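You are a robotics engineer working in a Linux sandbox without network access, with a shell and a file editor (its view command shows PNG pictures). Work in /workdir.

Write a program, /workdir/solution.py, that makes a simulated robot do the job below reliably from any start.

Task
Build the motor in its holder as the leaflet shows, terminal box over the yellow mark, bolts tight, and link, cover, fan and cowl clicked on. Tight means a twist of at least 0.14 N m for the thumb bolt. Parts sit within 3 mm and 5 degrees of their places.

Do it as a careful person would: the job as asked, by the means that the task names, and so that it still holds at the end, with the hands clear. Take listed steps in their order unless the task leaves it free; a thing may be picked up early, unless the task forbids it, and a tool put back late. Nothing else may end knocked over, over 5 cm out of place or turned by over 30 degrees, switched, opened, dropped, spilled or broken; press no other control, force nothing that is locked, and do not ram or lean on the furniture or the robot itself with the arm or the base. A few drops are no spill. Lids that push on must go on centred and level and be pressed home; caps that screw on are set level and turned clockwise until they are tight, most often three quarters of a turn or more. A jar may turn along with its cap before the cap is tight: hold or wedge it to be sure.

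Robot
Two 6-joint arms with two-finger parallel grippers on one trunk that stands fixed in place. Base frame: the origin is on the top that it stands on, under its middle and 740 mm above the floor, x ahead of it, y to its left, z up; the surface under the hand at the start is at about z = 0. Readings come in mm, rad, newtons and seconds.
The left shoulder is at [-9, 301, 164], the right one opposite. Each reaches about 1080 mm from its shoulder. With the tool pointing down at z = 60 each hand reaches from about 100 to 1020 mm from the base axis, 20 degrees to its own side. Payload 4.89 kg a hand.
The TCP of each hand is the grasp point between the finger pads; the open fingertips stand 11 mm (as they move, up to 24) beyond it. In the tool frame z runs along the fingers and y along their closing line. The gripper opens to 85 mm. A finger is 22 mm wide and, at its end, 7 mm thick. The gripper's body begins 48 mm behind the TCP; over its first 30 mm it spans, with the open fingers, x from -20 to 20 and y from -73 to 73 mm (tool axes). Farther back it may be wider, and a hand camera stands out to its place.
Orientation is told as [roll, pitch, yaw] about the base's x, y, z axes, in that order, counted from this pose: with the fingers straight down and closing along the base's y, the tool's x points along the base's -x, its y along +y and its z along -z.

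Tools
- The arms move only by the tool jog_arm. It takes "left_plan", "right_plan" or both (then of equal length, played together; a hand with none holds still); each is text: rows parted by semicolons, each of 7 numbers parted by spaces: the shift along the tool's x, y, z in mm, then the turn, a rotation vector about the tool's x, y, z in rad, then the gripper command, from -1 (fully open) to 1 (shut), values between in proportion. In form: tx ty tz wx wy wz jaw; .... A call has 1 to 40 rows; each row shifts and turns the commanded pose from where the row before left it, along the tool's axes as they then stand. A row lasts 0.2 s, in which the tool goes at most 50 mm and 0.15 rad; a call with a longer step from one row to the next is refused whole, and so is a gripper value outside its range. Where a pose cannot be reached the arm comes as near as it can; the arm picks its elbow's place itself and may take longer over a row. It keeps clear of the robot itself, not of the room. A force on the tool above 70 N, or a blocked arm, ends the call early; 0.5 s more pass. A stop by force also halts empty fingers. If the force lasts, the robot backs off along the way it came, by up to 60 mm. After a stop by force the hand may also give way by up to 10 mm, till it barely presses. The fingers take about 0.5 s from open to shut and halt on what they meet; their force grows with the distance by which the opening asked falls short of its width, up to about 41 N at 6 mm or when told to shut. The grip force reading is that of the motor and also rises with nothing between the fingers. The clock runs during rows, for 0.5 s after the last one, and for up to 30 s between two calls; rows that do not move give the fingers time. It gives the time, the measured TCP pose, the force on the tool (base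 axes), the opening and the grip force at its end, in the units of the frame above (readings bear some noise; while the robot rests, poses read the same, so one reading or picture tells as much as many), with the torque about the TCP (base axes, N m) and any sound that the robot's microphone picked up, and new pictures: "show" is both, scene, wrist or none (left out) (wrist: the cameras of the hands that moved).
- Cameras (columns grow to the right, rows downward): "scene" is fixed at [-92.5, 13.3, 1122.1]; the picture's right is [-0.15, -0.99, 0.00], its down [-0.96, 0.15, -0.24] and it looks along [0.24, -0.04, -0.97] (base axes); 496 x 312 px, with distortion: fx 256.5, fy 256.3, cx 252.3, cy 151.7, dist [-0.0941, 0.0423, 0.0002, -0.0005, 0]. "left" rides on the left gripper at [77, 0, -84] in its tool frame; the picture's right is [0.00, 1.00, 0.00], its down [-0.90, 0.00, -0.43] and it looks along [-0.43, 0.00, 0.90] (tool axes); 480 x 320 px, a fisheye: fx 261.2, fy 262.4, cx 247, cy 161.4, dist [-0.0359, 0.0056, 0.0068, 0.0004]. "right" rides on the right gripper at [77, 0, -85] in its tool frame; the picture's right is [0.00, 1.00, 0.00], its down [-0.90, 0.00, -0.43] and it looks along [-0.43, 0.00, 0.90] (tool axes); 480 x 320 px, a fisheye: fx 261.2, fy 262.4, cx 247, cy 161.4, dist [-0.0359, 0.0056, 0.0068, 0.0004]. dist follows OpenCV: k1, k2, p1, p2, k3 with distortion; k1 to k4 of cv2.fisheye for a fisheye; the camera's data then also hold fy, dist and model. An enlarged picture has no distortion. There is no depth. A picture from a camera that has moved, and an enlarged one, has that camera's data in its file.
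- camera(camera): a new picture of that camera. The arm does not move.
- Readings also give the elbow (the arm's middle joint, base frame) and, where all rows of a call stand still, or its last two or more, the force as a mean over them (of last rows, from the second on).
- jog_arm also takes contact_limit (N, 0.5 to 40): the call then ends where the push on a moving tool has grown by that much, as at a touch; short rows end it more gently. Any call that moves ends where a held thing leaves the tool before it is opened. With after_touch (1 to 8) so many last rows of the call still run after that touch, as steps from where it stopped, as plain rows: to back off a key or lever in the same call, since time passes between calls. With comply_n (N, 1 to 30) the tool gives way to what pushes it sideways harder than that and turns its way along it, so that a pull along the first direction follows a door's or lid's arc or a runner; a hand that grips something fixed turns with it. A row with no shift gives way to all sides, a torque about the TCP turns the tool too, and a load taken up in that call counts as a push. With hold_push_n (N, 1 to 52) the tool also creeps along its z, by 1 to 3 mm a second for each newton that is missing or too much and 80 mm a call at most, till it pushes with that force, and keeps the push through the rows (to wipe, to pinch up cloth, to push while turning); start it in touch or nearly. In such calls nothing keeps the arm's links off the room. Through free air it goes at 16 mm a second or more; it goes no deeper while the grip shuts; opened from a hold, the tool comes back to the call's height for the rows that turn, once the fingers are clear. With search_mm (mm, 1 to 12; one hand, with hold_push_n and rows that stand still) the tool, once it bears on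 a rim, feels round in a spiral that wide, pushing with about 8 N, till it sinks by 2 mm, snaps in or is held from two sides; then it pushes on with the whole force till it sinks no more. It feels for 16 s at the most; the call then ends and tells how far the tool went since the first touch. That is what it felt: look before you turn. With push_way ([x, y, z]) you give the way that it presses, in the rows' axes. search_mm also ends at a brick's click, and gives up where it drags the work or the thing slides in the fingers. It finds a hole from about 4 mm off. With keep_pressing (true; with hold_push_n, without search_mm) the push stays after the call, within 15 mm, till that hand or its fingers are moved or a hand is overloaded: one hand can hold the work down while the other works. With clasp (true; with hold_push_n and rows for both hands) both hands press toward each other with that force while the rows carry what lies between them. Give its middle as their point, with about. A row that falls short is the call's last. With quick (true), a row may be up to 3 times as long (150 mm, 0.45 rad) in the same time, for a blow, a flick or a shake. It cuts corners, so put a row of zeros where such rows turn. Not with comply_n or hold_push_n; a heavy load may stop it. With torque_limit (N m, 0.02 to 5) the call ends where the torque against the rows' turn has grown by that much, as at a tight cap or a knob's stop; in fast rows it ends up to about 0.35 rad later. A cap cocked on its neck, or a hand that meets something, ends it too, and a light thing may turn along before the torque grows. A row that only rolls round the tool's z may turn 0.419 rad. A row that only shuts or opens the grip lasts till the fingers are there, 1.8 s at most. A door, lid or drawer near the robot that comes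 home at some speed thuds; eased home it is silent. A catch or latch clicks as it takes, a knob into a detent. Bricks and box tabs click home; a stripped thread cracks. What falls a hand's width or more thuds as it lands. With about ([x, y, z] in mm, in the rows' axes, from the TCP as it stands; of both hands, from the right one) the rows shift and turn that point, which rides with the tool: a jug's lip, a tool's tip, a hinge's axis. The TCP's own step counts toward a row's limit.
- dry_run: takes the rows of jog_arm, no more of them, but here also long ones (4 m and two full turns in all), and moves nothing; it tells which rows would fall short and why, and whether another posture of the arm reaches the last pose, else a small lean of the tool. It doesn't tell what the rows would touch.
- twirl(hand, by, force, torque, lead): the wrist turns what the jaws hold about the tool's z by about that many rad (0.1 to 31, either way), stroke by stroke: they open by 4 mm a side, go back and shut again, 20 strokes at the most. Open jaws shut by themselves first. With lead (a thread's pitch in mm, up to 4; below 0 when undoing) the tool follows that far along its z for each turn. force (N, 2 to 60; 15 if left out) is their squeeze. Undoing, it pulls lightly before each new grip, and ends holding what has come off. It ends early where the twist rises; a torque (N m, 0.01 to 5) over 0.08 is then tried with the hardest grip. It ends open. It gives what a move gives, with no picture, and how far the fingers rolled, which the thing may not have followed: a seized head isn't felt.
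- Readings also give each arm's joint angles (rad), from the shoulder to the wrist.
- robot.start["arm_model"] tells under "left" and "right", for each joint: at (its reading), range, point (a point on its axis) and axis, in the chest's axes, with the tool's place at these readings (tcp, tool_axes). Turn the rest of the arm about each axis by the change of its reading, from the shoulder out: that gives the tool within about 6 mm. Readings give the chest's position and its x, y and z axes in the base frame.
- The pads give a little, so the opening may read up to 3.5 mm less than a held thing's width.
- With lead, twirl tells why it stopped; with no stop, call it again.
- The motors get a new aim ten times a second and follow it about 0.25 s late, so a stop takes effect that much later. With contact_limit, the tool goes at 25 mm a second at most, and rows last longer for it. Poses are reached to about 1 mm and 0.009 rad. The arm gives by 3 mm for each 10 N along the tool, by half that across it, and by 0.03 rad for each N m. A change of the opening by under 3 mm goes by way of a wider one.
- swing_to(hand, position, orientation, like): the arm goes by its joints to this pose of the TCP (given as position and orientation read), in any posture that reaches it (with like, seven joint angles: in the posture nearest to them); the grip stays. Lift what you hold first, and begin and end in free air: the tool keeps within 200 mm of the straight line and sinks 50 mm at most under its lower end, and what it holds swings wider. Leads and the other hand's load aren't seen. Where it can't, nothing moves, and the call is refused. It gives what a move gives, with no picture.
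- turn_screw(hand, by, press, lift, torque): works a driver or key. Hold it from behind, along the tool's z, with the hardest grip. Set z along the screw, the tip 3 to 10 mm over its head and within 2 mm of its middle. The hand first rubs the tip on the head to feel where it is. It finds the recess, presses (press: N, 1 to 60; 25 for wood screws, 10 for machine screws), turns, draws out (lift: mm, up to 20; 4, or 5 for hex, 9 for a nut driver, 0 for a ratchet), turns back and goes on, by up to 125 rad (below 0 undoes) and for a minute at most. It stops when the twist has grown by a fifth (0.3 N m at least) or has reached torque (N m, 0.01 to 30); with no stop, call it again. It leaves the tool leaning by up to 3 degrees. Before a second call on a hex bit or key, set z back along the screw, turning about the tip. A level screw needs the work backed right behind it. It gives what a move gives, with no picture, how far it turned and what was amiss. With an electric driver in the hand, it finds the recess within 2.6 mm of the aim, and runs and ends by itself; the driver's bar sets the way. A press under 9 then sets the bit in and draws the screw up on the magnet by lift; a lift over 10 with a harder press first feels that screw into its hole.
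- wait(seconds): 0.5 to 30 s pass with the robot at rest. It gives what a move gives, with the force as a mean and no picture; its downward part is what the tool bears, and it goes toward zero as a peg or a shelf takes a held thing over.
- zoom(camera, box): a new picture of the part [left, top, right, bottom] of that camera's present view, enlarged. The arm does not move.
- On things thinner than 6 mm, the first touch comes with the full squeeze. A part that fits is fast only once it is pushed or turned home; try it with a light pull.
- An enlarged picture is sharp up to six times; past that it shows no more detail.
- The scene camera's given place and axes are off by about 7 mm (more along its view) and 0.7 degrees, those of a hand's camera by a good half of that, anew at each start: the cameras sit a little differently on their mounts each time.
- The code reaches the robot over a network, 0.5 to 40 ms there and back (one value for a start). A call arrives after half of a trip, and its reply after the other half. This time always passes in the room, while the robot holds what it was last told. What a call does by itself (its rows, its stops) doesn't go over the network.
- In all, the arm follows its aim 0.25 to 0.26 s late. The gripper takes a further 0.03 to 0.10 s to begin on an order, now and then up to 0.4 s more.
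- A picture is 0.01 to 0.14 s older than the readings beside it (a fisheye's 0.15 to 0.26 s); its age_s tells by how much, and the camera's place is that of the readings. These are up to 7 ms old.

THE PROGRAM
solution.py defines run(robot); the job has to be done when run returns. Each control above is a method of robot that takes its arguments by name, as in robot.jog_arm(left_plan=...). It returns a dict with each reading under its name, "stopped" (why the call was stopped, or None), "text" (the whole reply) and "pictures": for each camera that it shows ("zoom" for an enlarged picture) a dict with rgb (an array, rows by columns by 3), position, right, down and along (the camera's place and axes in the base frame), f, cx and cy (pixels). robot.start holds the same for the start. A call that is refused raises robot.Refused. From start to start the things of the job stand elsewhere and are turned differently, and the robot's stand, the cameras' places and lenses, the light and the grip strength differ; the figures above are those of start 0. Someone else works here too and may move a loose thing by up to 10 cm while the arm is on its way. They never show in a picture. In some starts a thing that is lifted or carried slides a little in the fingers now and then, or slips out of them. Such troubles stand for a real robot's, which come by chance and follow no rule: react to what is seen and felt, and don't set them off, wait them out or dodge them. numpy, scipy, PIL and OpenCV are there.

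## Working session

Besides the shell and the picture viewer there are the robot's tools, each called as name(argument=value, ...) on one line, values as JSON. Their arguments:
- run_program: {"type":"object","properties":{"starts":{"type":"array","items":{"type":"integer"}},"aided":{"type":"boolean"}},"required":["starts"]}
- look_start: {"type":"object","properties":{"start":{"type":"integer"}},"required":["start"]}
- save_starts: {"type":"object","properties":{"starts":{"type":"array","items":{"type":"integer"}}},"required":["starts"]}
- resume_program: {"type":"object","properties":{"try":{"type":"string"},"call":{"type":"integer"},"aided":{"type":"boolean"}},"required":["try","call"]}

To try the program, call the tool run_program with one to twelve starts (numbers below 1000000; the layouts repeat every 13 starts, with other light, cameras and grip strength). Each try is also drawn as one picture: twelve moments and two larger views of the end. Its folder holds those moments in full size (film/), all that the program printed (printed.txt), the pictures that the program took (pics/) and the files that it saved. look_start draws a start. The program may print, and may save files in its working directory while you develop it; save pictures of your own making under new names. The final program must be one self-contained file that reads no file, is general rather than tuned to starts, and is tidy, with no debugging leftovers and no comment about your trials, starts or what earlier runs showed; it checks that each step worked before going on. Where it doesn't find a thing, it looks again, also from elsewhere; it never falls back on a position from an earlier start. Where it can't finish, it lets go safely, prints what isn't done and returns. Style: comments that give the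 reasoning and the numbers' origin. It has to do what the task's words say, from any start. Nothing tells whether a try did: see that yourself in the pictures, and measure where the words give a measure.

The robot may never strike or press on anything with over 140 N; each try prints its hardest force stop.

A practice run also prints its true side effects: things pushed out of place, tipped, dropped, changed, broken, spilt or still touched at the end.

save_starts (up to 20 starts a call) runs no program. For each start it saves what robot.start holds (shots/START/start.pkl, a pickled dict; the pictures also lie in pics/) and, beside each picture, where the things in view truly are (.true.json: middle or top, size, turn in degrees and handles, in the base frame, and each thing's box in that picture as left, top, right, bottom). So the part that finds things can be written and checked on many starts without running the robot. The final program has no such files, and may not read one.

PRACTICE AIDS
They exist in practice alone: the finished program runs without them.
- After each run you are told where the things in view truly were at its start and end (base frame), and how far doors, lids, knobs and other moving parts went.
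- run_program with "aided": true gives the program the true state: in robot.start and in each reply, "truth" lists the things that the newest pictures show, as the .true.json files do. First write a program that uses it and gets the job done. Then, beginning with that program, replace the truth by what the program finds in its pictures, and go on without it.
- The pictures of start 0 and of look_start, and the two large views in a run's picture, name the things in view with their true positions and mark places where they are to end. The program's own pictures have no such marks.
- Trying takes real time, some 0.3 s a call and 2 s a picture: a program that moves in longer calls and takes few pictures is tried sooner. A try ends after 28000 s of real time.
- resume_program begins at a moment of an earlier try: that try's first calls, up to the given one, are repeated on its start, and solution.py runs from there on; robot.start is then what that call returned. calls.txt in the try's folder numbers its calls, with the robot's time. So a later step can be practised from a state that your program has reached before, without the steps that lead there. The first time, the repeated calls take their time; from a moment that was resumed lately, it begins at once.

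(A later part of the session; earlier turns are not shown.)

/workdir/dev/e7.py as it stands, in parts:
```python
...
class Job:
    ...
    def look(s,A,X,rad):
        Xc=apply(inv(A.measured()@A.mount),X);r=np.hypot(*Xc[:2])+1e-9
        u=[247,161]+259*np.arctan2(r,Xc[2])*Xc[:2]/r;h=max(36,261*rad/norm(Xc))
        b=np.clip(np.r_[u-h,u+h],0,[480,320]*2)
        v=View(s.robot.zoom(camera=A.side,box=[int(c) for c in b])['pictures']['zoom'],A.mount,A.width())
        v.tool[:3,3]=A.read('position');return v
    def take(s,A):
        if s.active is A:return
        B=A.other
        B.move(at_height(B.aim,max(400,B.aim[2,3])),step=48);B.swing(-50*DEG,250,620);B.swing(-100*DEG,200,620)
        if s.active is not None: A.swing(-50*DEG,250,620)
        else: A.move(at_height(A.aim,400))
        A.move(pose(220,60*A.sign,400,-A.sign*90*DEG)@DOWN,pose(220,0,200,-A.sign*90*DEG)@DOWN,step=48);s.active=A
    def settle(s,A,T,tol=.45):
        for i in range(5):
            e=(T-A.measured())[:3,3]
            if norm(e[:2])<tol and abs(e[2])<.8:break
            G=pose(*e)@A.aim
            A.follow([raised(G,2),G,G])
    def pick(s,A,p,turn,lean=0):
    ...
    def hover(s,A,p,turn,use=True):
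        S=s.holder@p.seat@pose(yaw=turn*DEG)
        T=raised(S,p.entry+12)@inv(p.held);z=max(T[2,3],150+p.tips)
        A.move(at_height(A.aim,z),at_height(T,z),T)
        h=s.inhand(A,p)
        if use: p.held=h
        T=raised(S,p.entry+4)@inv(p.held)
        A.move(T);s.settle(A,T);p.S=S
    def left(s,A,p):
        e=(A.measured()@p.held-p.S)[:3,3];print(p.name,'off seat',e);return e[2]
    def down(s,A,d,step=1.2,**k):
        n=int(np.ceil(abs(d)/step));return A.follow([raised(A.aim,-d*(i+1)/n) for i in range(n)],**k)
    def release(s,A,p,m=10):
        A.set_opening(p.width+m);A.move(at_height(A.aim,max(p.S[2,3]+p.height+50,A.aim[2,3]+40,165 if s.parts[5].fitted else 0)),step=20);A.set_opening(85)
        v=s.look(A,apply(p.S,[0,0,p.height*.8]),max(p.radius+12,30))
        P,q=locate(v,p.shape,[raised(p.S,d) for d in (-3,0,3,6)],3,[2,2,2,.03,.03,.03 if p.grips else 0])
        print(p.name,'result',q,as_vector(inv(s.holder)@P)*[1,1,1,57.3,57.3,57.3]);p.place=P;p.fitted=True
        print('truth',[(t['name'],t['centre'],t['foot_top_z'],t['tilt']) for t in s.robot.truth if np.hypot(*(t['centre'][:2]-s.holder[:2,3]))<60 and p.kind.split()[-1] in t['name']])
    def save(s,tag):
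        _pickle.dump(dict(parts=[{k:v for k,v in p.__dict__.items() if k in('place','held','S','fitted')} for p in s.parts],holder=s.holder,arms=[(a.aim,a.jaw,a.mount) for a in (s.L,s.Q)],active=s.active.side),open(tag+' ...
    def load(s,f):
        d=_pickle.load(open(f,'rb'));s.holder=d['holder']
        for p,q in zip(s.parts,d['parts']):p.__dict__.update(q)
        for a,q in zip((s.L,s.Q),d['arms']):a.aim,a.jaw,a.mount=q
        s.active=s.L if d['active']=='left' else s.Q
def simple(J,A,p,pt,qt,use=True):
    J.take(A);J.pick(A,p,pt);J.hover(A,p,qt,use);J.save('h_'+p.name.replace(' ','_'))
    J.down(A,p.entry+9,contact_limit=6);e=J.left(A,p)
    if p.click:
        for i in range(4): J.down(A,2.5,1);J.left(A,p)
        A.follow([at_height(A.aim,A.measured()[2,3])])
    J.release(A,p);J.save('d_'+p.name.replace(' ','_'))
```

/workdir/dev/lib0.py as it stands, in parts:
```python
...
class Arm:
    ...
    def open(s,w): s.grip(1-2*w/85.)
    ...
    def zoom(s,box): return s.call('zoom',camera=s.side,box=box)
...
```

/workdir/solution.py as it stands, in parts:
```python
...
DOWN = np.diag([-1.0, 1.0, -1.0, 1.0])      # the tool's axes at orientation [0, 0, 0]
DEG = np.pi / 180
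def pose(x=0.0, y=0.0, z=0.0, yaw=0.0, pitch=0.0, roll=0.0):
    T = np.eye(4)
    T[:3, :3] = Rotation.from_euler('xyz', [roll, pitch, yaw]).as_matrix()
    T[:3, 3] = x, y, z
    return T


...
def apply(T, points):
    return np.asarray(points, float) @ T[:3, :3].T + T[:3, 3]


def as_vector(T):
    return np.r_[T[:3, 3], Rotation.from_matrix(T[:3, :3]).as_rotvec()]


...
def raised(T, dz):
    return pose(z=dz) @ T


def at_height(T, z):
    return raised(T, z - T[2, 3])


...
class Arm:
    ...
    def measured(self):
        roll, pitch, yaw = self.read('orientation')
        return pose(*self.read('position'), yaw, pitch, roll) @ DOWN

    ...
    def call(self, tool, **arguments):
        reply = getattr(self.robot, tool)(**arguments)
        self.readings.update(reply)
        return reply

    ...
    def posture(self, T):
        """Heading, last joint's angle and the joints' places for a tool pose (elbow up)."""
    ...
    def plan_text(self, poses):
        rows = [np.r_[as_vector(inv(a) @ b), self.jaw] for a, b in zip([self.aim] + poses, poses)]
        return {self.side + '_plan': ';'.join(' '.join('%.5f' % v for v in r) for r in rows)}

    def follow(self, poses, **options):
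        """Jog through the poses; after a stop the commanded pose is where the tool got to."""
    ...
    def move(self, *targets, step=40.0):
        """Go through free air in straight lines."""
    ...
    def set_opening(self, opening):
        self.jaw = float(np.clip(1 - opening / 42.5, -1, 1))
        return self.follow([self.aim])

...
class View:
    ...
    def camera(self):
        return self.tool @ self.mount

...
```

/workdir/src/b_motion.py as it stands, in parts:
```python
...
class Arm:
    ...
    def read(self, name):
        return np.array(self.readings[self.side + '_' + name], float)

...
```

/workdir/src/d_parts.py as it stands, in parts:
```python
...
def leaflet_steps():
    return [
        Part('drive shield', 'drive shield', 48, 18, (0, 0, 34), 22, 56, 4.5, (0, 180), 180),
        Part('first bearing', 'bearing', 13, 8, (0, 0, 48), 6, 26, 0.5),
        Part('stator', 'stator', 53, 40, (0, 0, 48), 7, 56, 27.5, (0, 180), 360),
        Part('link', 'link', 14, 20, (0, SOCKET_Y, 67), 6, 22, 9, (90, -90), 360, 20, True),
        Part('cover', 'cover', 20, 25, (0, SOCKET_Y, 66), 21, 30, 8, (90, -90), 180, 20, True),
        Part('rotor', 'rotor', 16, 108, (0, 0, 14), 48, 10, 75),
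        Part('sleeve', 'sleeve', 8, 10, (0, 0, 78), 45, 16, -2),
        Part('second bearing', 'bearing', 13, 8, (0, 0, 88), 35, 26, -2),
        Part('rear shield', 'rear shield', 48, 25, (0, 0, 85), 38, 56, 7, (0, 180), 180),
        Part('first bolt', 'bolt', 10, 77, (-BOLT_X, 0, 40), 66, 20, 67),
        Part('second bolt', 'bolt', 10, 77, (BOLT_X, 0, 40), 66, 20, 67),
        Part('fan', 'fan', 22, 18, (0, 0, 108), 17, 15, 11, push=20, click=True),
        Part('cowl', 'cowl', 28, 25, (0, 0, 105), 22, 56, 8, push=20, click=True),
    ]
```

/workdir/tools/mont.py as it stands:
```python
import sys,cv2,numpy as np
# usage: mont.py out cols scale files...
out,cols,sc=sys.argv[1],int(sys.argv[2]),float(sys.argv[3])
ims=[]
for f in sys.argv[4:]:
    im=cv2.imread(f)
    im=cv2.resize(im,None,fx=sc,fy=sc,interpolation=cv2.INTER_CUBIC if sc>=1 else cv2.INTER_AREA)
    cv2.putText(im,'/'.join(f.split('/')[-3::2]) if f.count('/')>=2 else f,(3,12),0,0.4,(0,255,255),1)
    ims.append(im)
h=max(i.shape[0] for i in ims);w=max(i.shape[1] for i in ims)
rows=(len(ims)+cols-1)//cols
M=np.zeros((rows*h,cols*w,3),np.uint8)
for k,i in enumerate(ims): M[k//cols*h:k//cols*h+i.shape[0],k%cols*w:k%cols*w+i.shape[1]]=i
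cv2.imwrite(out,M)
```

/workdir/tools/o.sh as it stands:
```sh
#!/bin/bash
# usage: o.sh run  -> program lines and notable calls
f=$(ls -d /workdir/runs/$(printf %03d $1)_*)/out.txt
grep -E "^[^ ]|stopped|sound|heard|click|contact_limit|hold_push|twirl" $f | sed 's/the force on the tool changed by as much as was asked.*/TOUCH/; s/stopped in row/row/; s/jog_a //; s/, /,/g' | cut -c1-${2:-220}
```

View /workdir/tmp/a.png

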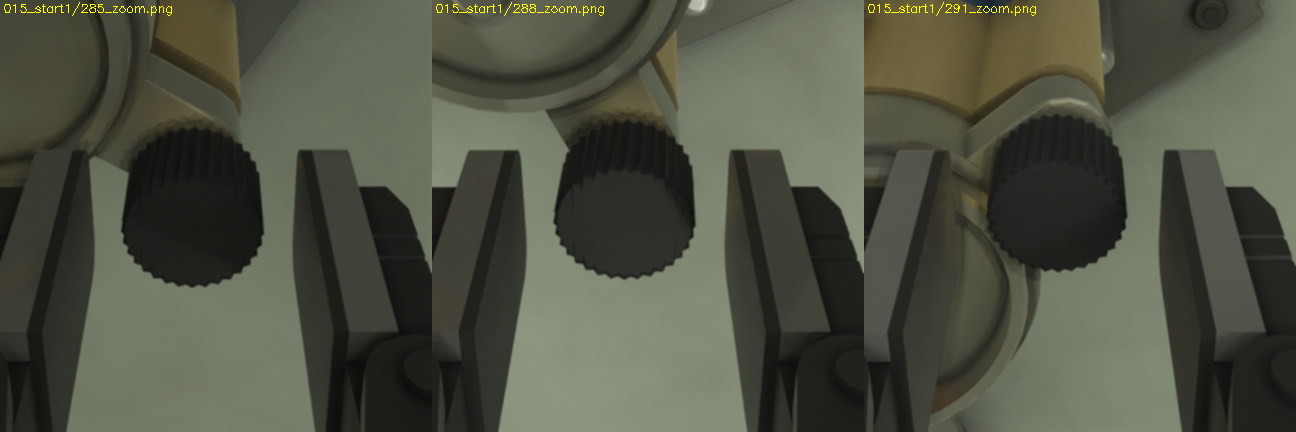

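```bash
cd /workdir && cat > dev/e7b.py <<'E'
def run(robot):
    J=Job(robot);J.load('/workdir/runs/014_start1/d_b1.pkl')
    P=J.parts;Q=J.Q;Q.aim=Q.measured();Q.jaw=1-30/42.5
    Q.move(raised(Q.aim,60),step=15);Q.jaw=-1
    c=apply(J.holder,[0,0,90])
    for yaw,dx,dy,z in ((0,-75,0,130),(90,0,-110,150),(-90,0,110,150)):
        Q.move(at_height(Q.aim,190),pose(c[0]+dx,c[1]+dy,190,yaw*DEG)@DOWN,pose(c[0]+dx,c[1]+dy,z,yaw*DEG)@DOWN) if yaw else Q.move(pose(c[0]+80,c[1],190,179*DEG)@DOWN,pose(c[0]+80,c[1],90,179*DEG)@DOWN)
        J.look(Q,c,60)
        print([t for t in robot.truth if 'rear' in t['name']])
E
cat src/*.py dev/e7.py dev/e7b.py dev/dbg.py > solution.py; ls runs/00[4-9]*/pics/*zoom.png | head -5
```

```text
runs/004_start1/pics/013_zoom.png
runs/006_start1/pics/005_zoom.png
runs/006_start1/pics/007_zoom.png
runs/006_start1/pics/009_zoom.png
runs/006_start1/pics/012_zoom.png
```

resume_program(try="015_start1", call=245, aided=true)

```text
start 1: the program ran to its end; ended at 505 s after 7 calls; force stops 0; side effects: none; picture: runs/016_start1/film.png
truly, at the start (base frame, mm): drive shield middle [9.0, 135.0, 9.0], turned -91.0 degrees; ball bearing middle [221.0, 331.0, 17.0], turned -79.0 degrees; small stator middle [291.0, 198.0, 20.0], turned -80.0 degrees; rotor middle [288.0, -152.0, 58.0], turned -108.0 degrees; spacer sleeve middle [323.0, 350.0, 18.0], turned -79.0 degrees; ball bearing middle [272.0, 340.0, 17.0], turned -79.0 degrees; rear shield middle [29.0, -140.0, 13.0], turned -86.0 degrees; thumb bolt middle [305.0, -99.0, 42.0], turned -108.0 degrees; thumb bolt middle [271.0, -206.0, 42.0], turned -108.0 degrees; delta link middle [159.0, 206.0, 10.0], turned -79.0 degrees; terminal cover middle [74.0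, 211.0, 13.0], turned -99.0 degrees; fan middle [99.0, -171.0, 9.0], turned -93.0 degrees; fan cowl middle [183.0, -325.0, 13.0], turned -63.0 degrees; leaflet middle [508.0, 61.0, 133.0], turned -96.0 degrees; safety goggles middle [528.0, -440.0, 37.0], turned -105.0 degrees; drilled block middle [288.0, -152.0, 17.0], turned -108.0 degrees
truly, at the end (base frame, mm): drive shield middle [198.0, 20.0, 43.0], turned -91.0 degrees; small stator middle [185.0, 21.0, 68.0], turned -91.0 degrees; rotor middle [198.0, 20.0, 68.0], turned -110.0 degrees; rear shield middle [197.0, 21.0, 103.0], turned 88.0 degrees; thumb bolt middle [198.0, 60.0, 80.0], turned 98.0 degrees; thumb bolt middle [271.0, -206.0, 42.0], turned -108.0 degrees; terminal cover middle [157.0, 21.0, 79.0], turned 89.0 degrees; fan middle [99.0, -171.0, 9.0], turned -93.0 degrees; fan cowl middle [183.0, -325.0, 13.0], turned -63.0 degrees; bearing plate middle [272.0, 340.0, 9.0], turned -79.0 degrees; leaflet middle [508.0, 61.0, 133.0], turned -96.0 degrees; drilled block middle [288.0, -152.0, 17.0], turned -108.0 degrees
[{'name': 'rear shield', 'centre': [197.0, 21.0, 103.0], 'size': [96.0, 56.0, 25.0], 'yaw': 88.0, 'tilt': 12, 'foot_top_z': [81.0, 125.0]}]
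[{'name': 'rear shield', 'centre': [197.0, 21.0, 103.0], 'size': [96.0, 56.0, 25.0], 'yaw': 88.0, 'tilt': 12, 'foot_top_z': [81.0, 125.0]}]
[{'name': 'rear shield', 'centre': [197.0, 21.0, 103.0], 'size': [96.0, 56.0, 25.0], 'yaw': 88.0, 'tilt': 12, 'foot_top_z': [81.0, 125.0]}]
real time 26 cpu 1
```

```bash
cd /workdir && python3 tools/mont.py tmp/a.png 3 0.9 $(ls runs/016_start1/pics/*zoom.png | tail -3)
```

```text
(no output)
```

View /workdir/tmp/a.png

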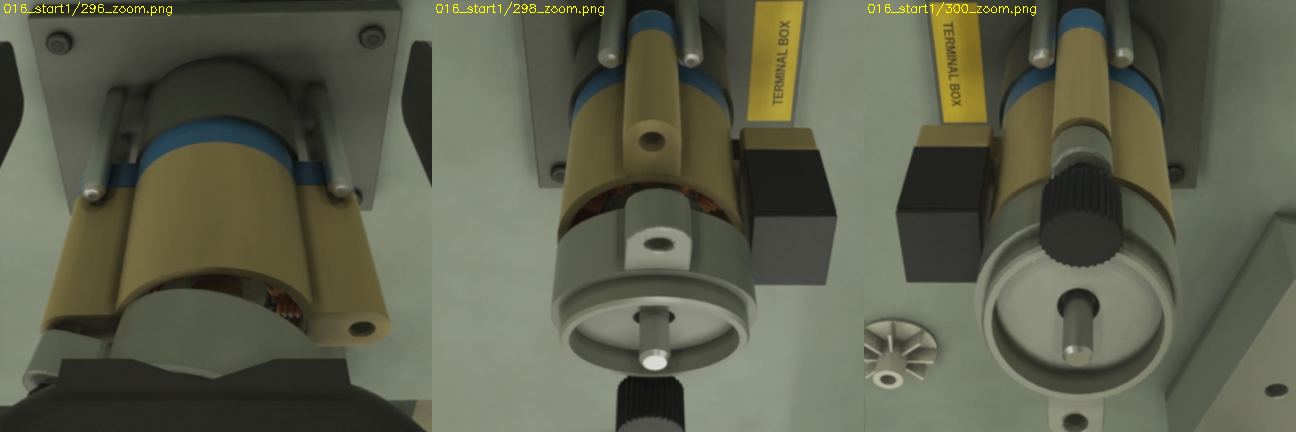

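```bash
cd /workdir && cat > dev/e7b.py <<'E'
def run(robot):
    J=Job(robot);J.load('/workdir/runs/014_start1/d_b1.pkl')
    P=J.parts;Q=J.Q
    def rep():
        robot.camera(camera='scene')
        print('%.0f'%_time.time(),[(t['name'][-4:],t['centre'],t['foot_top_z'],t['yaw'],t['tilt']) for t in robot.truth if 'bolt' in t['name'] or 'rear' in t['name']])
    def over(x,z,tw):
        T=pose(*apply(J.holder,[x,0,z+24]))@DOWN
        T=T@pose(yaw=Q.posture(T)['twist']-tw)
        Q.jaw=1-32/42.5;Q.move(at_height(Q.aim,165),at_height(T,165));J.settle(Q,at_height(T,165),.7);Q.move(at_height(Q.aim,T[2,3]),step=10)
    def strokes(n,a=5.0):
        for i in range(n):
            Q.set_opening(15.5)
            r=Q.follow([Q.aim@pose(z=a*k/13/6.283,yaw=a*k/13) for k in range(1,14)],torque_limit=.1)
            print('stroke',r['stopped'],r['right_force'],r['right_ft_torque'])
            Q.set_opening(29)
            if i<n-1:Q.follow([Q.aim@pose(yaw=-a*k/13) for k in range(1,14)])
        rep()
    def tight():
        r=Q.call('twirl',hand='right',by=14,force=15,torque=0.2,lead=1.0);Q.aim=Q.measured();Q.jaw=1-30/42.5;rep()
    p=P[10];J.pick(Q,p,72);J.hover(Q,p,90-72,False)
    J.down(Q,p.entry+9,2.,contact_limit=5);J.left(Q,p);J.release(Q,p)
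    over(40,116,2.5);strokes(4);over(-40,116,2.5);strokes(4);J.save('run_down')
    tight();over(40,113,1);tight();over(-40,112,1);tight();Q.move(raised(Q.aim,30));J.save('tight')
E
cat src/*.py dev/e7.py dev/e7b.py dev/dbg.py > solution.py
```

```text
(no output)
```

resume_program(try="014_start1", call=237, aided=true)

```text
start 1: the program ran to its end; ended at 567 s after 70 calls; force stops 0; side effects: none; picture: runs/017_start1/film.png
truly, at the start (base frame, mm): drive shield middle [9.0, 135.0, 9.0], turned -91.0 degrees; ball bearing middle [221.0, 331.0, 17.0], turned -79.0 degrees; small stator middle [291.0, 198.0, 20.0], turned -80.0 degrees; rotor middle [288.0, -152.0, 58.0], turned -108.0 degrees; spacer sleeve middle [323.0, 350.0, 18.0], turned -79.0 degrees; ball bearing middle [272.0, 340.0, 17.0], turned -79.0 degrees; rear shield middle [29.0, -140.0, 13.0], turned -86.0 degrees; thumb bolt middle [305.0, -99.0, 42.0], turned -108.0 degrees; thumb bolt middle [271.0, -206.0, 42.0], turned -108.0 degrees; delta link middle [159.0, 206.0, 10.0], turned -79.0 degrees; terminal cover middle [74.0, 211.0, 13.0], turned -99.0 degrees; fan middle [99.0, -171.0, 9.0], turned -93.0 degrees; fan cowl middle [183.0, -325.0, 13.0], turned -63.0 degrees; leaflet middle [508.0, 61.0, 133.0], turned -96.0 degrees; safety goggles middle [528.0, -440.0, 37.0], turned -105.0 degrees; drilled block middle [288.0, -152.0, 17.0], turned -108.0 degrees
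truly, at the end (base frame, mm): drive shield middle [198.0, 19.0, 43.0], turned -90.0 degrees; small stator middle [186.0, 20.0, 68.0], turned -90.0 degrees; rotor middle [198.0, 20.0, 68.0], turned -105.0 degrees; rear shield middle [197.0, 19.0, 97.0], turned 90.0 degrees; thumb bolt middle [198.0, 59.0, 82.0], turned 104.0 degrees; thumb bolt middle [198.0, -21.0, 82.0], turned 171.0 degrees; terminal cover middle [157.0, 20.0, 79.0], turned 90.0 degrees; fan middle [99.0, -171.0, 9.0], turned -93.0 degrees; fan cowl middle [183.0, -325.0, 13.0], turned -63.0 degrees; drilled block middle [288.0, -152.0, 17.0], turned -108.0 degrees; leaflet middle [508.0, 61.0, 133.0], turned -96.0 degrees; bearing plate middle [272.0, 340.0, 9.0], turned -79.0 degrees
SAVED run_down 57
1797950935 [('ield', [197.0, 20.0, 98.0], [85.0, 111.0], 90.0, 1), ('bolt', [198.0, 59.0, 81.0], [43.0, 120.0], 103.0, 0), ('bolt', [198.0, -20.0, 82.0], [44.0, 121.0], 115.0, 0)]
1797951042 [('ield', [197.0, 20.0, 97.0], [85.0, 110.0], 90.0, 0), ('bolt', [198.0, 60.0, 82.0], [43.0, 120.0], 104.0, 0), ('bolt', [198.0, -20.0, 82.0], [43.0, 120.0], 171.0, 0)]
1797951081 [('ield', [197.0, 19.0, 97.0], [85.0, 110.0], 90.0, 0), ('bolt', [198.0, 59.0, 82.0], [43.0, 120.0], 104.0, 0), ('bolt', [198.0, -21.0, 82.0], [43.0, 120.0], 171.0, 0)]
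SAVED tight 70
real time 704 cpu 1
```

```bash
cd /workdir && tools/o.sh 17 300;  tail -1 runs/017_start1/calls.txt
```

```text
second bolt seen [ 271.47 -206.17    4.     -0.     -0.      0.  ] 0.4827274279313616 moved [ 0.47 -0.17  0.  ]
second bolt in hand 0.5636774892672858 shift [-1.06  0.38  1.64] rot [-0.37  0.15 -0.  ]
   #16 382s r [198.4,-20.3,139.2] [-0.003,0.0,0.005] F [-0.9,-0.4,0.0] T [-0.03,-0.05,0.01] w 20.0 27.6 {'contact_limit': 5} row 33 (right hand): TOUCH
second bolt off seat [-0.05 -0.68  7.3 ]
second bolt result 0.49262109136525645 [40.1  -0.21 47.01  0.07  0.38 18.  ]
truth [('thumb bolt',[198.0,60.0,86.0],[47.0,124.0],0),('thumb bolt',[199.0,-20.0,86.0],[47.0,124.0],0)]
stroke None [-0.6,0.4,2.8] [-0.02,0.04,0.04]
stroke None [0.6,0.3,0.4] [-0.04,0.03,0.02]
stroke None [-0.1,-0.4,2.6] [-0.01,0.0,0.02]
stroke None [0.0,-0.2,-0.2] [0.01,-0.02,-0.02]
1797950556 [('ield',[199.0,19.0,98.0],[85.0,110.0],91.0,0),('bolt',[198.0,60.0,86.0],[47.0,124.0],-180.0,0),('bolt',[199.0,-20.0,82.0],[44.0,121.0],116.0,0)]
stroke None [-0.4,-0.3,-0.2] [-0.02,0.0,0.02]
stroke None [0.5,0.7,2.0] [0.01,0.03,0.01]
stroke None [-0.4,-1.6,1.0] [-0.01,-0.03,-0.03]
   #55 460s r [197.6,60.4,134.3] [-0.003,0.0,2.114] F [-1.1,1.2,0.1] T [-0.08,0.03,0.02] w 19.5 13.0 {'torque_limit': 0.1} row 6 (right hand): the torque grew by the amount asked; the commanded pose is now the measured one
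stroke row 6 (right hand): the torque grew by the amount asked; the commanded pose is now the measured one [-1.1,1.2,0.1] [-0.08,0.03,0.02]
1797950689 [('ield',[198.0,20.0,98.0],[85.0,110.0],90.0,0),('bolt',[198.0,60.0,83.0],[45.0,121.0],-36.0,0),('bolt',[198.0,-20.0,82.0],[44.0,121.0],115.0,0)]
SAVED run_down 57
   #58 518s twirl r [198.6,59.7,134.0] [-0.012,-0.003,0.459] F [-0.16,0.04,0.12] T [0.01,-0.01,-0.02] w 30.3 0.1 {'hand': 'right','by': 14,'force': 15,'torque': 0.2,'lead': 1.0} fingers rolled: 9.338 | strokes: 9 | stopped: the twist at the wrist rose to the torque asked for
1797950935 [('ield',[197.0,20.0,98.0],[85.0,111.0],90.0,1),('bolt',[198.0,59.0,81.0],[43.0,120.0],103.0,0),('bolt',[198.0,-20.0,82.0],[44.0,121.0],115.0,0)]
   #63 550s twirl r [197.6,-20.2,135.7] [-0.003,-0.007,0.438] F [0.28,-0.03,0.07] T [0.02,-0.01,0.02] w 29.7 0.0 {'hand': 'right','by': 14,'force': 15,'torque': 0.2,'lead': 1.0} fingers rolled: 4.171 | strokes: 4 | stopped: the twist at the wrist rose to the torque asked for
1797951042 [('ield',[197.0,20.0,97.0],[85.0,110.0],90.0,0),('bolt',[198.0,60.0,82.0],[43.0,120.0],104.0,0),('bolt',[198.0,-20.0,82.0],[43.0,120.0],171.0,0)]
   #68 566s twirl r [198.4,59.6,137.0] [-0.002,0.004,1.967] F [-0.34,-0.25,0.05] T [-0.05,0.02,0.0] w 29.2 0.1 {'hand': 'right','by': 14,'force': 15,'torque': 0.2,'lead': 1.0} fingers rolled: 0.035 | strokes: 2 | stopped: the twist at the wrist rose to the torque asked for
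1797951081 [('ield',[197.0,19.0,97.0],[85.0,110.0],90.0,0),('bolt',[198.0,59.0,82.0],[43.0,120.0],104.0,0),('bolt',[198.0,-21.0,82.0],[43.0,120.0],171.0,0)]
SAVED tight 70
real time 704 cpu 1
307 566.8 s jog_arm
```

```bash
cd /workdir && sed -i 's/(0, 0, 108), 17, 15, 11/(0, 0, 107), 16, 15, 10.5/' src/d_parts.py && cat > dev/e7b.py <<'E'
def run(robot):
    J=Job(robot);J.load('/workdir/runs/017_start1/tight.pkl')
    P=J.parts;Q=J.Q
    simple(J,Q,P[11],90,90);simple(J,J.L,P[12],-90,90)
E
cat src/*.py dev/e7.py dev/e7b.py dev/dbg.py > solution.py
```

```text
(no output)
```

resume_program(try="017_start1", call=307, aided=true)

```text
start 1: the program crashed; ended at 533 s after 1 calls; force stops 1, the hardest at 74 N; side effects: motor leaflet is still touched; picture: runs/018_start1/film.png
truly, at the start (base frame, mm): drive shield middle [9.0, 135.0, 9.0], turned -91.0 degrees; ball bearing middle [221.0, 331.0, 17.0], turned -79.0 degrees; small stator middle [291.0, 198.0, 20.0], turned -80.0 degrees; rotor middle [288.0, -152.0, 58.0], turned -108.0 degrees; spacer sleeve middle [323.0, 350.0, 18.0], turned -79.0 degrees; ball bearing middle [272.0, 340.0, 17.0], turned -79.0 degrees; rear shield middle [29.0, -140.0, 13.0], turned -86.0 degrees; thumb bolt middle [305.0, -99.0, 42.0], turned -108.0 degrees; thumb bolt middle [271.0, -206.0, 42.0], turned -108.0 degrees; delta link middle [159.0, 206.0, 10.0], turned -79.0 degrees; terminal cover middle [74.0, 211.0, 13.0], turned -99.0 degrees; fan middle [99.0, -171.0, 9.0], turned -93.0 degrees; fan cowl middle [183.0, -325.0, 13.0], turned -63.0 degrees; leaflet middle [508.0, 61.0, 133.0], turned -96.0 degrees; safety goggles middle [528.0, -440.0, 37.0], turned -105.0 degrees;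 drilled block middle [288.0, -152.0, 17.0], turned -108.0 degrees
truly, at the end (base frame, mm): small stator middle [186.0, 20.0, 68.0], turned -89.0 degrees; rear shield middle [198.0, 20.0, 98.0], turned 90.0 degrees; thumb bolt middle [198.0, 60.0, 81.0], turned 111.0 degrees; thumb bolt middle [198.0, -20.0, 82.0], turned 133.0 degrees; terminal cover middle [157.0, 19.0, 79.0], turned 91.0 degrees; fan middle [99.0, -171.0, 9.0], turned -93.0 degrees; leaflet middle [554.0, 51.0, 133.0], turned -90.0 degrees; bearing plate middle [272.0, 340.0, 9.0], turned -79.0 degrees; drilled block middle [288.0, -152.0, 17.0], turned -108.0 degrees
real time 4 cpu 1

Traceback (most recent call last):
  File "solution.py", line 711, in run
    try: _run(_Rec(robot))
         ~~~~^^^^^^^^^^^^^
  File "solution.py", line 681, in run
    simple(J,Q,P[11],90,90);simple(J,J.L,P[12],-90,90)
    ~~~~~~^^^^^^^^^^^^^^^^^
  File "solution.py", line 672, in simple
    J.take(A);J.pick(A,p,pt);J.hover(A,p,qt,use);J.save('h_'+p.name.replace(' ','_'))
              ~~~~~~^^^^^^^^
  File "solution.py", line 632, in pick
    A.move(at_height(A.aim,180),at_height(T,180),at_height(T,top+45))
    ~~~~~~^^^^^^^^^^^^^^^^^^^^^^^^^^^^^^^^^^^^^^^^^^^^^^^^^^^^^^^^^^^
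  File "solution.py", line 231, in move
    raise Trouble('the %s arm did not get there: %s' % (self.side, reply['stopped']))
<run_path>.Trouble: the right arm did not get there: stopped in row 12 (right hand): the force on the tool passed its limit at 74 N (the readings are from after the stop); the commanded pose is now the measured one
```

```bash
cd /workdir && tools/o.sh 18 200;  grep -A9 "contact_limit" runs/018_start1/out.txt | grep "^   #" | sed 's/jog_a //; s/, /,/g' | cut -c1-140 | head -11; python3 tools/mont.py tmp/a.png 3 0.8 $(ls runs/018_start1/pics/*zoom.png | tail -6)
```

```text
   #1 533s r [500.1,132.3,122.4] [0.043,0.072,-2.654] F [-3.3,1.8,2.8] T [-0.03,-0.07,-0.06] w 84.0 0.0  stops so far: 1,the hardest at 74 N | row 12 (right hand): the force on the tool passed its lim
real time 4 cpu 1
ls: cannot access 'runs/018_start1/pics/*zoom.png': No such file or directory
Traceback (most recent call last):
  File "/workdir/tools/mont.py", line 10, in <module>
    h=max(i.shape[0] for i in ims);w=max(i.shape[1] for i in ims)
ValueError: max() iterable argument is empty
```

View /workdir/tmp/a.png

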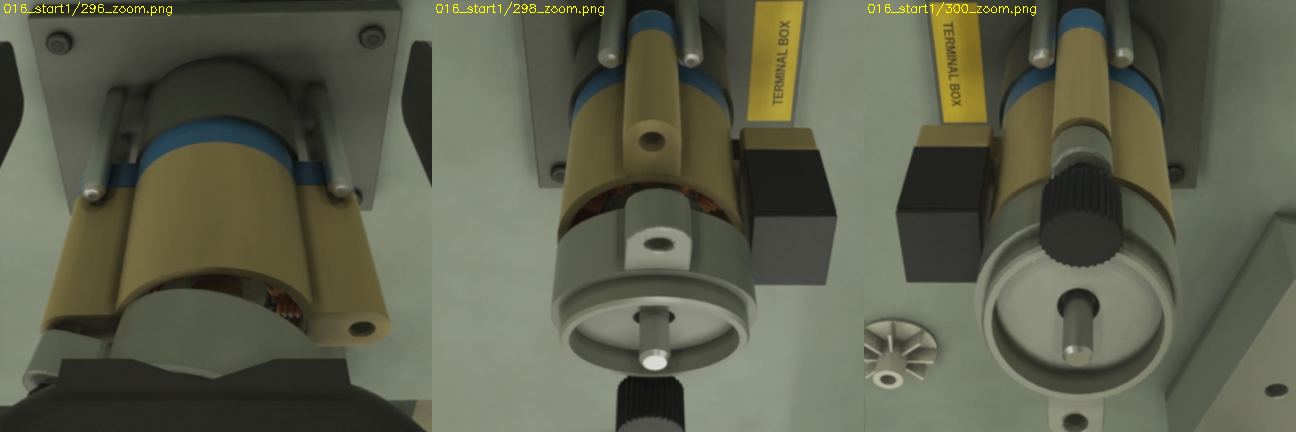

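```bash
cd /workdir && cat > dev/e7b.py <<'E'
def run(robot):
    J=Job(robot);J.load('/workdir/runs/017_start1/tight.pkl')
    P=J.parts;Q=J.Q;Q.aim=Q.measured();print(as_vector(Q.aim))
    simple(J,Q,P[11],90,90);simple(J,J.L,P[12],-90,90)
E
cat src/*.py dev/e7.py dev/e7b.py dev/dbg.py > solution.py
```

```text
(no output)
```

resume_program(try="017_start1", call=307, aided=true)

```text
start 1: the program crashed; ended at 587 s after 40 calls; force stops 0; side effects: none; picture: runs/019_start1/film.png
truly, at the start (base frame, mm): drive shield middle [9.0, 135.0, 9.0], turned -91.0 degrees; ball bearing middle [221.0, 331.0, 17.0], turned -79.0 degrees; small stator middle [291.0, 198.0, 20.0], turned -80.0 degrees; rotor middle [288.0, -152.0, 58.0], turned -108.0 degrees; spacer sleeve middle [323.0, 350.0, 18.0], turned -79.0 degrees; ball bearing middle [272.0, 340.0, 17.0], turned -79.0 degrees; rear shield middle [29.0, -140.0, 13.0], turned -86.0 degrees; thumb bolt middle [305.0, -99.0, 42.0], turned -108.0 degrees; thumb bolt middle [271.0, -206.0, 42.0], turned -108.0 degrees; delta link middle [159.0, 206.0, 10.0], turned -79.0 degrees; terminal cover middle [74.0, 211.0, 13.0], turned -99.0 degrees; fan middle [99.0, -171.0, 9.0], turned -93.0 degrees; fan cowl middle [183.0, -325.0, 13.0], turned -63.0 degrees; leaflet middle [508.0, 61.0, 133.0], turned -96.0 degrees; safety goggles middle [528.0, -440.0, 37.0], turned -105.0 degrees; drilled block middle [288.0, -152.0, 17.0], turned -108.0 degrees
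truly, at the end (base frame, mm): small stator middle [186.0, 20.0, 68.0], turned -89.0 degrees; rear shield middle [198.0, 21.0, 98.0], turned 90.0 degrees; thumb bolt middle [198.0, 60.0, 81.0], turned 111.0 degrees; thumb bolt middle [198.0, -20.0, 82.0], turned 133.0 degrees; terminal cover middle [157.0, 19.0, 79.0], turned 91.0 degrees; fan middle [198.0, 20.0, 115.0], turned -93.0 degrees; fan cowl middle [183.0, -325.0, 13.0], turned -63.0 degrees; drilled block middle [288.0, -152.0, 17.0], turned -108.0 degrees; safety goggles middle [528.0, -440.0, 37.0], turned -105.0 degrees
fan off seat [ 0.09  1.66 -1.88]
fan result 0.8167454344716178 [  0.11  -0.41 105.94   0.22   0.15  90.01]
truth [('fan', [198.0, 20.0, 115.0], [106.0, 124.0], 0)]
SAVED d_fan 27
cowl seen [ 183.41 -324.87   -0.      0.     -0.      0.  ] 0.7665208386229031 moved [ 0.41  0.13 -0.  ]
real time 90 cpu 1

Traceback (most recent call last):
  File "solution.py", line 711, in run
    try: _run(_Rec(robot))
         ~~~~^^^^^^^^^^^^^
  File "solution.py", line 681, in run
    simple(J,Q,P[11],90,90);simple(J,J.L,P[12],-90,90)
                            ~~~~~~^^^^^^^^^^^^^^^^^^^^
  File "solution.py", line 672, in simple
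    J.take(A);J.pick(A,p,pt);J.hover(A,p,qt,use);J.save('h_'+p.name.replace(' ','_'))
              ~~~~~~^^^^^^^^
  File "solution.py", line 638, in pick
    A.move(pose(*(T-H)[:3,3])@A.aim,step=10)
    ~~~~~~^^^^^^^^^^^^^^^^^^^^^^^^^^^^^^^^^^
  File "solution.py", line 231, in move
    raise Trouble('the %s arm did not get there: %s' % (self.side, reply['stopped']))
<run_path>.Trouble: the left arm did not get there: None
```

```bash
cd /workdir && tools/o.sh 19 200;  grep -A9 "contact_limit" runs/019_start1/out.txt | grep "^   #" | sed 's/jog_a //; s/, /,/g' | cut -c1-140 | head -11; python3 tools/mont.py tmp/a.png 3 0.8 $(ls runs/019_start1/pics/*zoom.png | tail -6)
```

```text
[255.6  105.4  168.     2.82   1.35   0.01]
fan seen [  99.29 -171.14    0.      0.     -0.     -0.  ] 0.8827314448345671 moved [ 0.29 -0.14  0.  ]
fan in hand 0.7956556112159727 shift [ 0.21 -0.07  0.39] rot [ 0.01 -0.13  0.  ]
SAVED h_fan 17
   #18 557s r [197.8,19.2,141.1] [0.002,0.002,1.574] F [-0.4,-0.8,0.7] T [-0.02,0.02,-0.01] w 14.9 28.1 {'contact_limit': 6} heard: snap | row 21 (right hand): TOUCH
fan off seat [-0.45 -0.05 -1.49]
fan off seat [-0.35  0.05 -1.49]
fan off seat [-0.12  0.19 -1.48]
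fan off seat [ 0.15  1.19 -1.38]
fan off seat [ 0.09  1.66 -1.88]
fan result 0.8167454344716178 [  0.11  -0.41 105.94   0.22   0.15  90.01]
truth [('fan',[198.0,20.0,115.0],[106.0,124.0],0)]
SAVED d_fan 27
cowl seen [ 183.41 -324.87   -0.      0.     -0.      0.  ] 0.7665208386229031 moved [ 0.41  0.13 -0.  ]
real time 90 cpu 1
   #18 557s r [197.8,19.2,141.1] [0.002,0.002,1.574] F [-0.4,-0.8,0.7] T [-0.02,0.02,-0.01] w 14.9 28.1 {'contact_limit': 6} heard: snap | s
   #19 558s r [197.9,19.3,141.1] [0.002,0.002,1.574] F [-0.3,-0.1,4.7] T [-0.02,0.03,0.03] w 14.9 27.5  
   #20 559s r [198.2,19.3,141.1] [0.004,-0.002,1.574] F [-0.8,-0.8,12.4] T [-0.02,0.11,0.01] w 14.9 28.1  
   #21 560s r [198.4,20.3,141.2] [0.002,-0.002,1.574] F [-1.7,-2.2,18.2] T [-0.09,0.08,0.03] w 14.9 27.5  
   #22 562s r [198.2,20.8,140.7] [-0.002,-0.001,1.574] F [-1.7,-4.3,22.2] T [-0.11,0.06,0.02] w 14.9 28.2  
```

View /workdir/tmp/a.png

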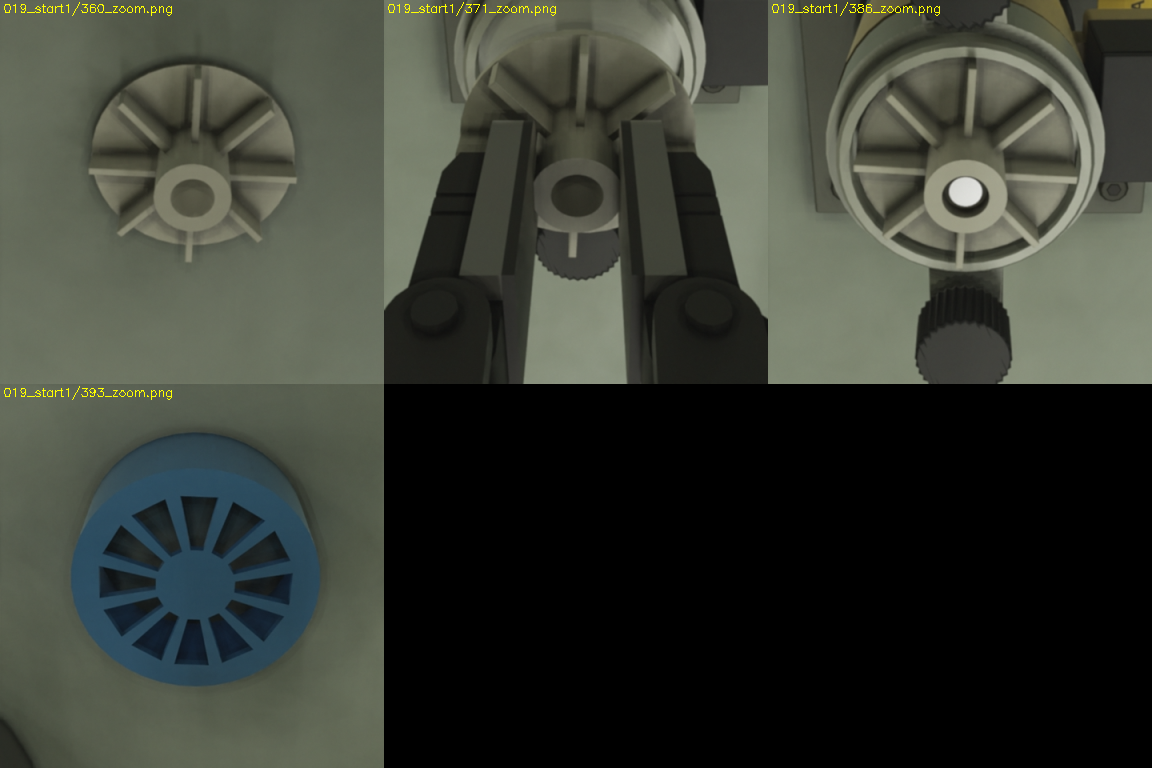

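```bash
cd /workdir && python3 - <<'E'
exec(open('tools/common.py').read())
L=load(19)
for n in (38,39,40):
    r=L[n];print(r['left_position'],r['left_joint angles'],r['left_elbow'],r['right_joint angles'])
print([l for l in L[40]['text'].split('\n') if 'reach' in l])
print([k for k in L[18].keys()], L[18].get('heard'))
S=pickle.load(open('shots/1/start.pkl','rb'));print(S['arm_model']['left'])
E
python3 tools/mont.py tmp/a.png 2 1 runs/019_start1/film/1[01]*.png; cat dev/e4.py dev/e5.py | head -50
```

```text
[183.5, -325.6, 53.0] [1.229, 0.761, 0.0, 1.278, 2.04, 1.571, -0.342] [150.8, 141.4, 471.5] [1.745, -0.368, 0.0, 1.063, 0.693, 1.569, -0.003]
[183.5, -324.5, 53.4] [1.229, 0.759, 0.0, 1.281, 2.042, 1.571, -0.342] [155.3, 139.9, 474.5] [1.745, -0.368, 0.0, 1.063, 0.693, 1.569, -0.003]
[183.5, -324.5, 46.6] [1.229, 0.766, 0.0, 1.286, 2.054, 1.571, -0.342] [151.9, 138.7, 470.4] [1.745, -0.368, 0.0, 1.063, 0.693, 1.569, -0.003]
["left hand out of reach, approached as far as the arm can: row 2 (row 2: the arm would meet the robot's body; short by 9.0 mm and 0.0 rad)"]
['stopped', 'text', 'clock', 'left_position', 'left_orientation', 'left_force', 'left_ft_torque', 'left_grip_width', 'left_gripper_force', 'left_joint angles', 'left_elbow', 'right_position', 'right_orientation', 'right_force', 'right_ft_torque', 'right_grip_width', 'right_gripper_force', 'right_joint angles', 'right_elbow', "right joints allow a turn about the tool's z of", 'chest position', 'chest axes', 'heard', 'stopped in row 21 (right hand)', 'truth', 'pictures', 'name', 'args', 'w', 'last'] snap
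{'at': [0.4311, 0.28588, 0.0, 1.23255, 1.51844, 1.5708, 0.43092], 'range': [[-2.96706, 2.96706], [-1.65806, 1.95477], [0.0, 0.0], [0.03491, 2.86234], [-1.15192, 4.76475], [-2.96706, 2.96706], [-3.05433, 3.05433]], 'point': [[60.0, 420.0, 0.0], [2.3, 294.6, 0.0], [2.3, 294.6, 0.0], [166.0, 363.6, 407.8], [521.6, 200.0, 428.3], [468.6, 84.6, 428.3], [559.4, 42.8, 328.3]], 'axis': [[0.0, 0.0, -1.0], [0.4178, 0.9085, 0.0], [0.0, 0.0, 0.0], [0.4178, 0.9085, 0.0], [-0.4178, -0.9085, 0.0], [0.9085, -0.4178, 0.0], [0.0, 0.0001, 1.0]], 'slides': [False, False, False, False, False, False, False], 'tcp': [559.4, 42.8, 186.2], 'tool_axes': [[-1.0, 0.0002, 0.0], [0.0002, 1.0, -0.0001], [0.0, -0.0001, -1.0]]}
import re
def run(robot):
    st={'r':robot.start}
    L=Arm(robot,'left',st);Q=Arm(robot,'right',st)
    L.go([300,100,350],down(0))
    L.go([300,100,200],down(-60))
    t=time.time()
    def short(t):
        m=re.findall(r'row (\d): (.*?); short by ([\d.]+) mm and ([\d.]+)',t)
        return [(a,b[:46],float(c),d) for a,b,c,d in m]
    d=np.array([.6,-.8]);B=np.array([60,420])
    for z in (10,60,120,200,300):
        for y in (-170,-135,-90,-45,0,45,90,130):
            s=dry(L,[[*(B+400*d),z,y],[*(B+140*d),z,y]])
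            print('R',z,y,[(a,b,round(140+c),e) for a,b,c,e in short(s)] or s)
    print(time.time()-t)
    for z in (10,100,250):
        for y in (-180,-135,-90,-45,0,45,90):
            s=dry(L,[[300,0,z,y],[0,0,z,y]])
            s2=dry(L,[[300,120,z,y],[0,120,z,y]])
            s3=dry(L,[[300,165,z,y],[0,165,z,y],[0,0,z,y]])
            print('M',z,y,[[(a,b[-8:],c) for a,b,c,e in short(q)] for q in (s,s2,s3)])
    print(time.time()-t)
def run(robot):
    st={'r':robot.start}
    L=Arm(robot,'left',st)
    L.go([300,100,350],down(0))
    L.go([300,90,100],down(-90),still=2)
    p0=L.p;R=down(-90);c=np.zeros(3)
    def mv(ds,t='',**k):
        nonlocal c
        r=L.jog([[*(R.T@np.array(d,float)),0,0,0,L.jaw] for d in ds],**k);c=c+np.sum(ds,0)
        print(t,st['r']['clock'],'cmd',c.round(2),'err',(L.p-p0-c).round(2),L.g('orientation'),L.g('force'),r['stopped'] or '',extra(r)[70:])
    for i in range(12): mv([[.25,0,0]],'a')
    for i in range(8): mv([[-.25,0,0]],'b')
    for i in range(6): mv([[0,1.3,0]],'c')
    for i in range(6): mv([[0,0,3],[0,0.25,-3]],'d')
    for i in range(8): mv([[0,.25,0]],'e',contact_limit=10)
    for i in range(8): mv([[0,.25,0]],'f',comply_n=20)
    for i in range(6): mv([[0,0,-2]]*4,'g',contact_limit=10)
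    L.grip(1)
    mv([[0,0,-2]]*25,'touch',contact_limit=4);print(L.p,st['r']['text'][-400:])
    mv([[0,0,0]]*3,'still')
    for i in range(4): mv([[0,0,-1.5]],'push')
    mv([[0,0,0]]*3,'still');print(st['r'])
    for i in range(5): mv([[0,0,1.5]],'up')
    mv([[0,0,0]]*10,'hold',hold_push_n=10)
    mv([[0,0,0]]*3,'still')
    mv([[0,0,20]],'up')
```

View /workdir/tmp/a.png

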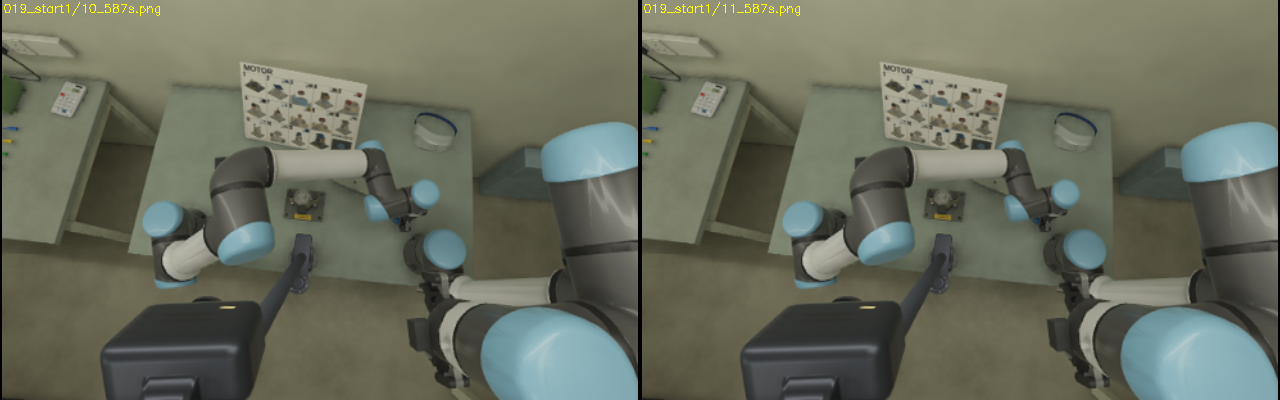

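```bash
cd /workdir && cat > dev/e8.py <<'E'
def run(robot):
    print('T0',_time.time())
    J=Job(robot);A=J.L;J.take(A)
    A.move(pose(250,60,400,-60*DEG)@DOWN)
    rng=np.random.default_rng(int(robot.start['left_position'][0]*10));out=[]
    for i in range(450):
        yaw=rng.uniform(-170,80)*DEG;lean=rng.choice([0,0,0,15,-15,30,-30])*DEG
        y=rng.uniform(-450,450);z=rng.choice([25,25,50,110,180,250])
        if i%3: a=pose(340,y,z,yaw,lean)@DOWN;b=pose(-80,y,z,yaw,lean)@DOWN;via=[]
        elif i%2: x=rng.uniform(-30,120);a=pose(x,165,z,yaw,lean)@DOWN;b=pose(x,rng.choice([0,400]),z,yaw,lean)@DOWN;via=[pose(250,165,z,yaw,lean)@DOWN]
        else: x=rng.uniform(120,260);y=rng.choice([-1,1])*rng.uniform(150,380);a=pose(x,y,280,yaw,lean)@DOWN;b=pose(x,y,10,yaw,lean)@DOWN;via=[pose(320,y,280,yaw,lean)@DOWN]
        t=robot._r.dry_run(**A.plan_text(via+[a,b]))['text']
        out.append((via+[a,b],t))
    _pickle.dump(out,open('dry.pkl','wb'));print('T1',_time.time())
    for x,y,z,yaw in ((230,230,380,0),(230,0,380,0),(260,-230,380,0),(150,-20,400,180),(200,100,430,-90)):
        A.move(pose(x,y,z,yaw*DEG)@DOWN);robot.camera(camera='left');robot.zoom(camera='left',box=[127,0,367,200])
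    print('T2',_time.time())
E
cat src/*.py dev/e7.py dev/e8.py dev/dbg.py > solution.py
```

```text
(no output)
```

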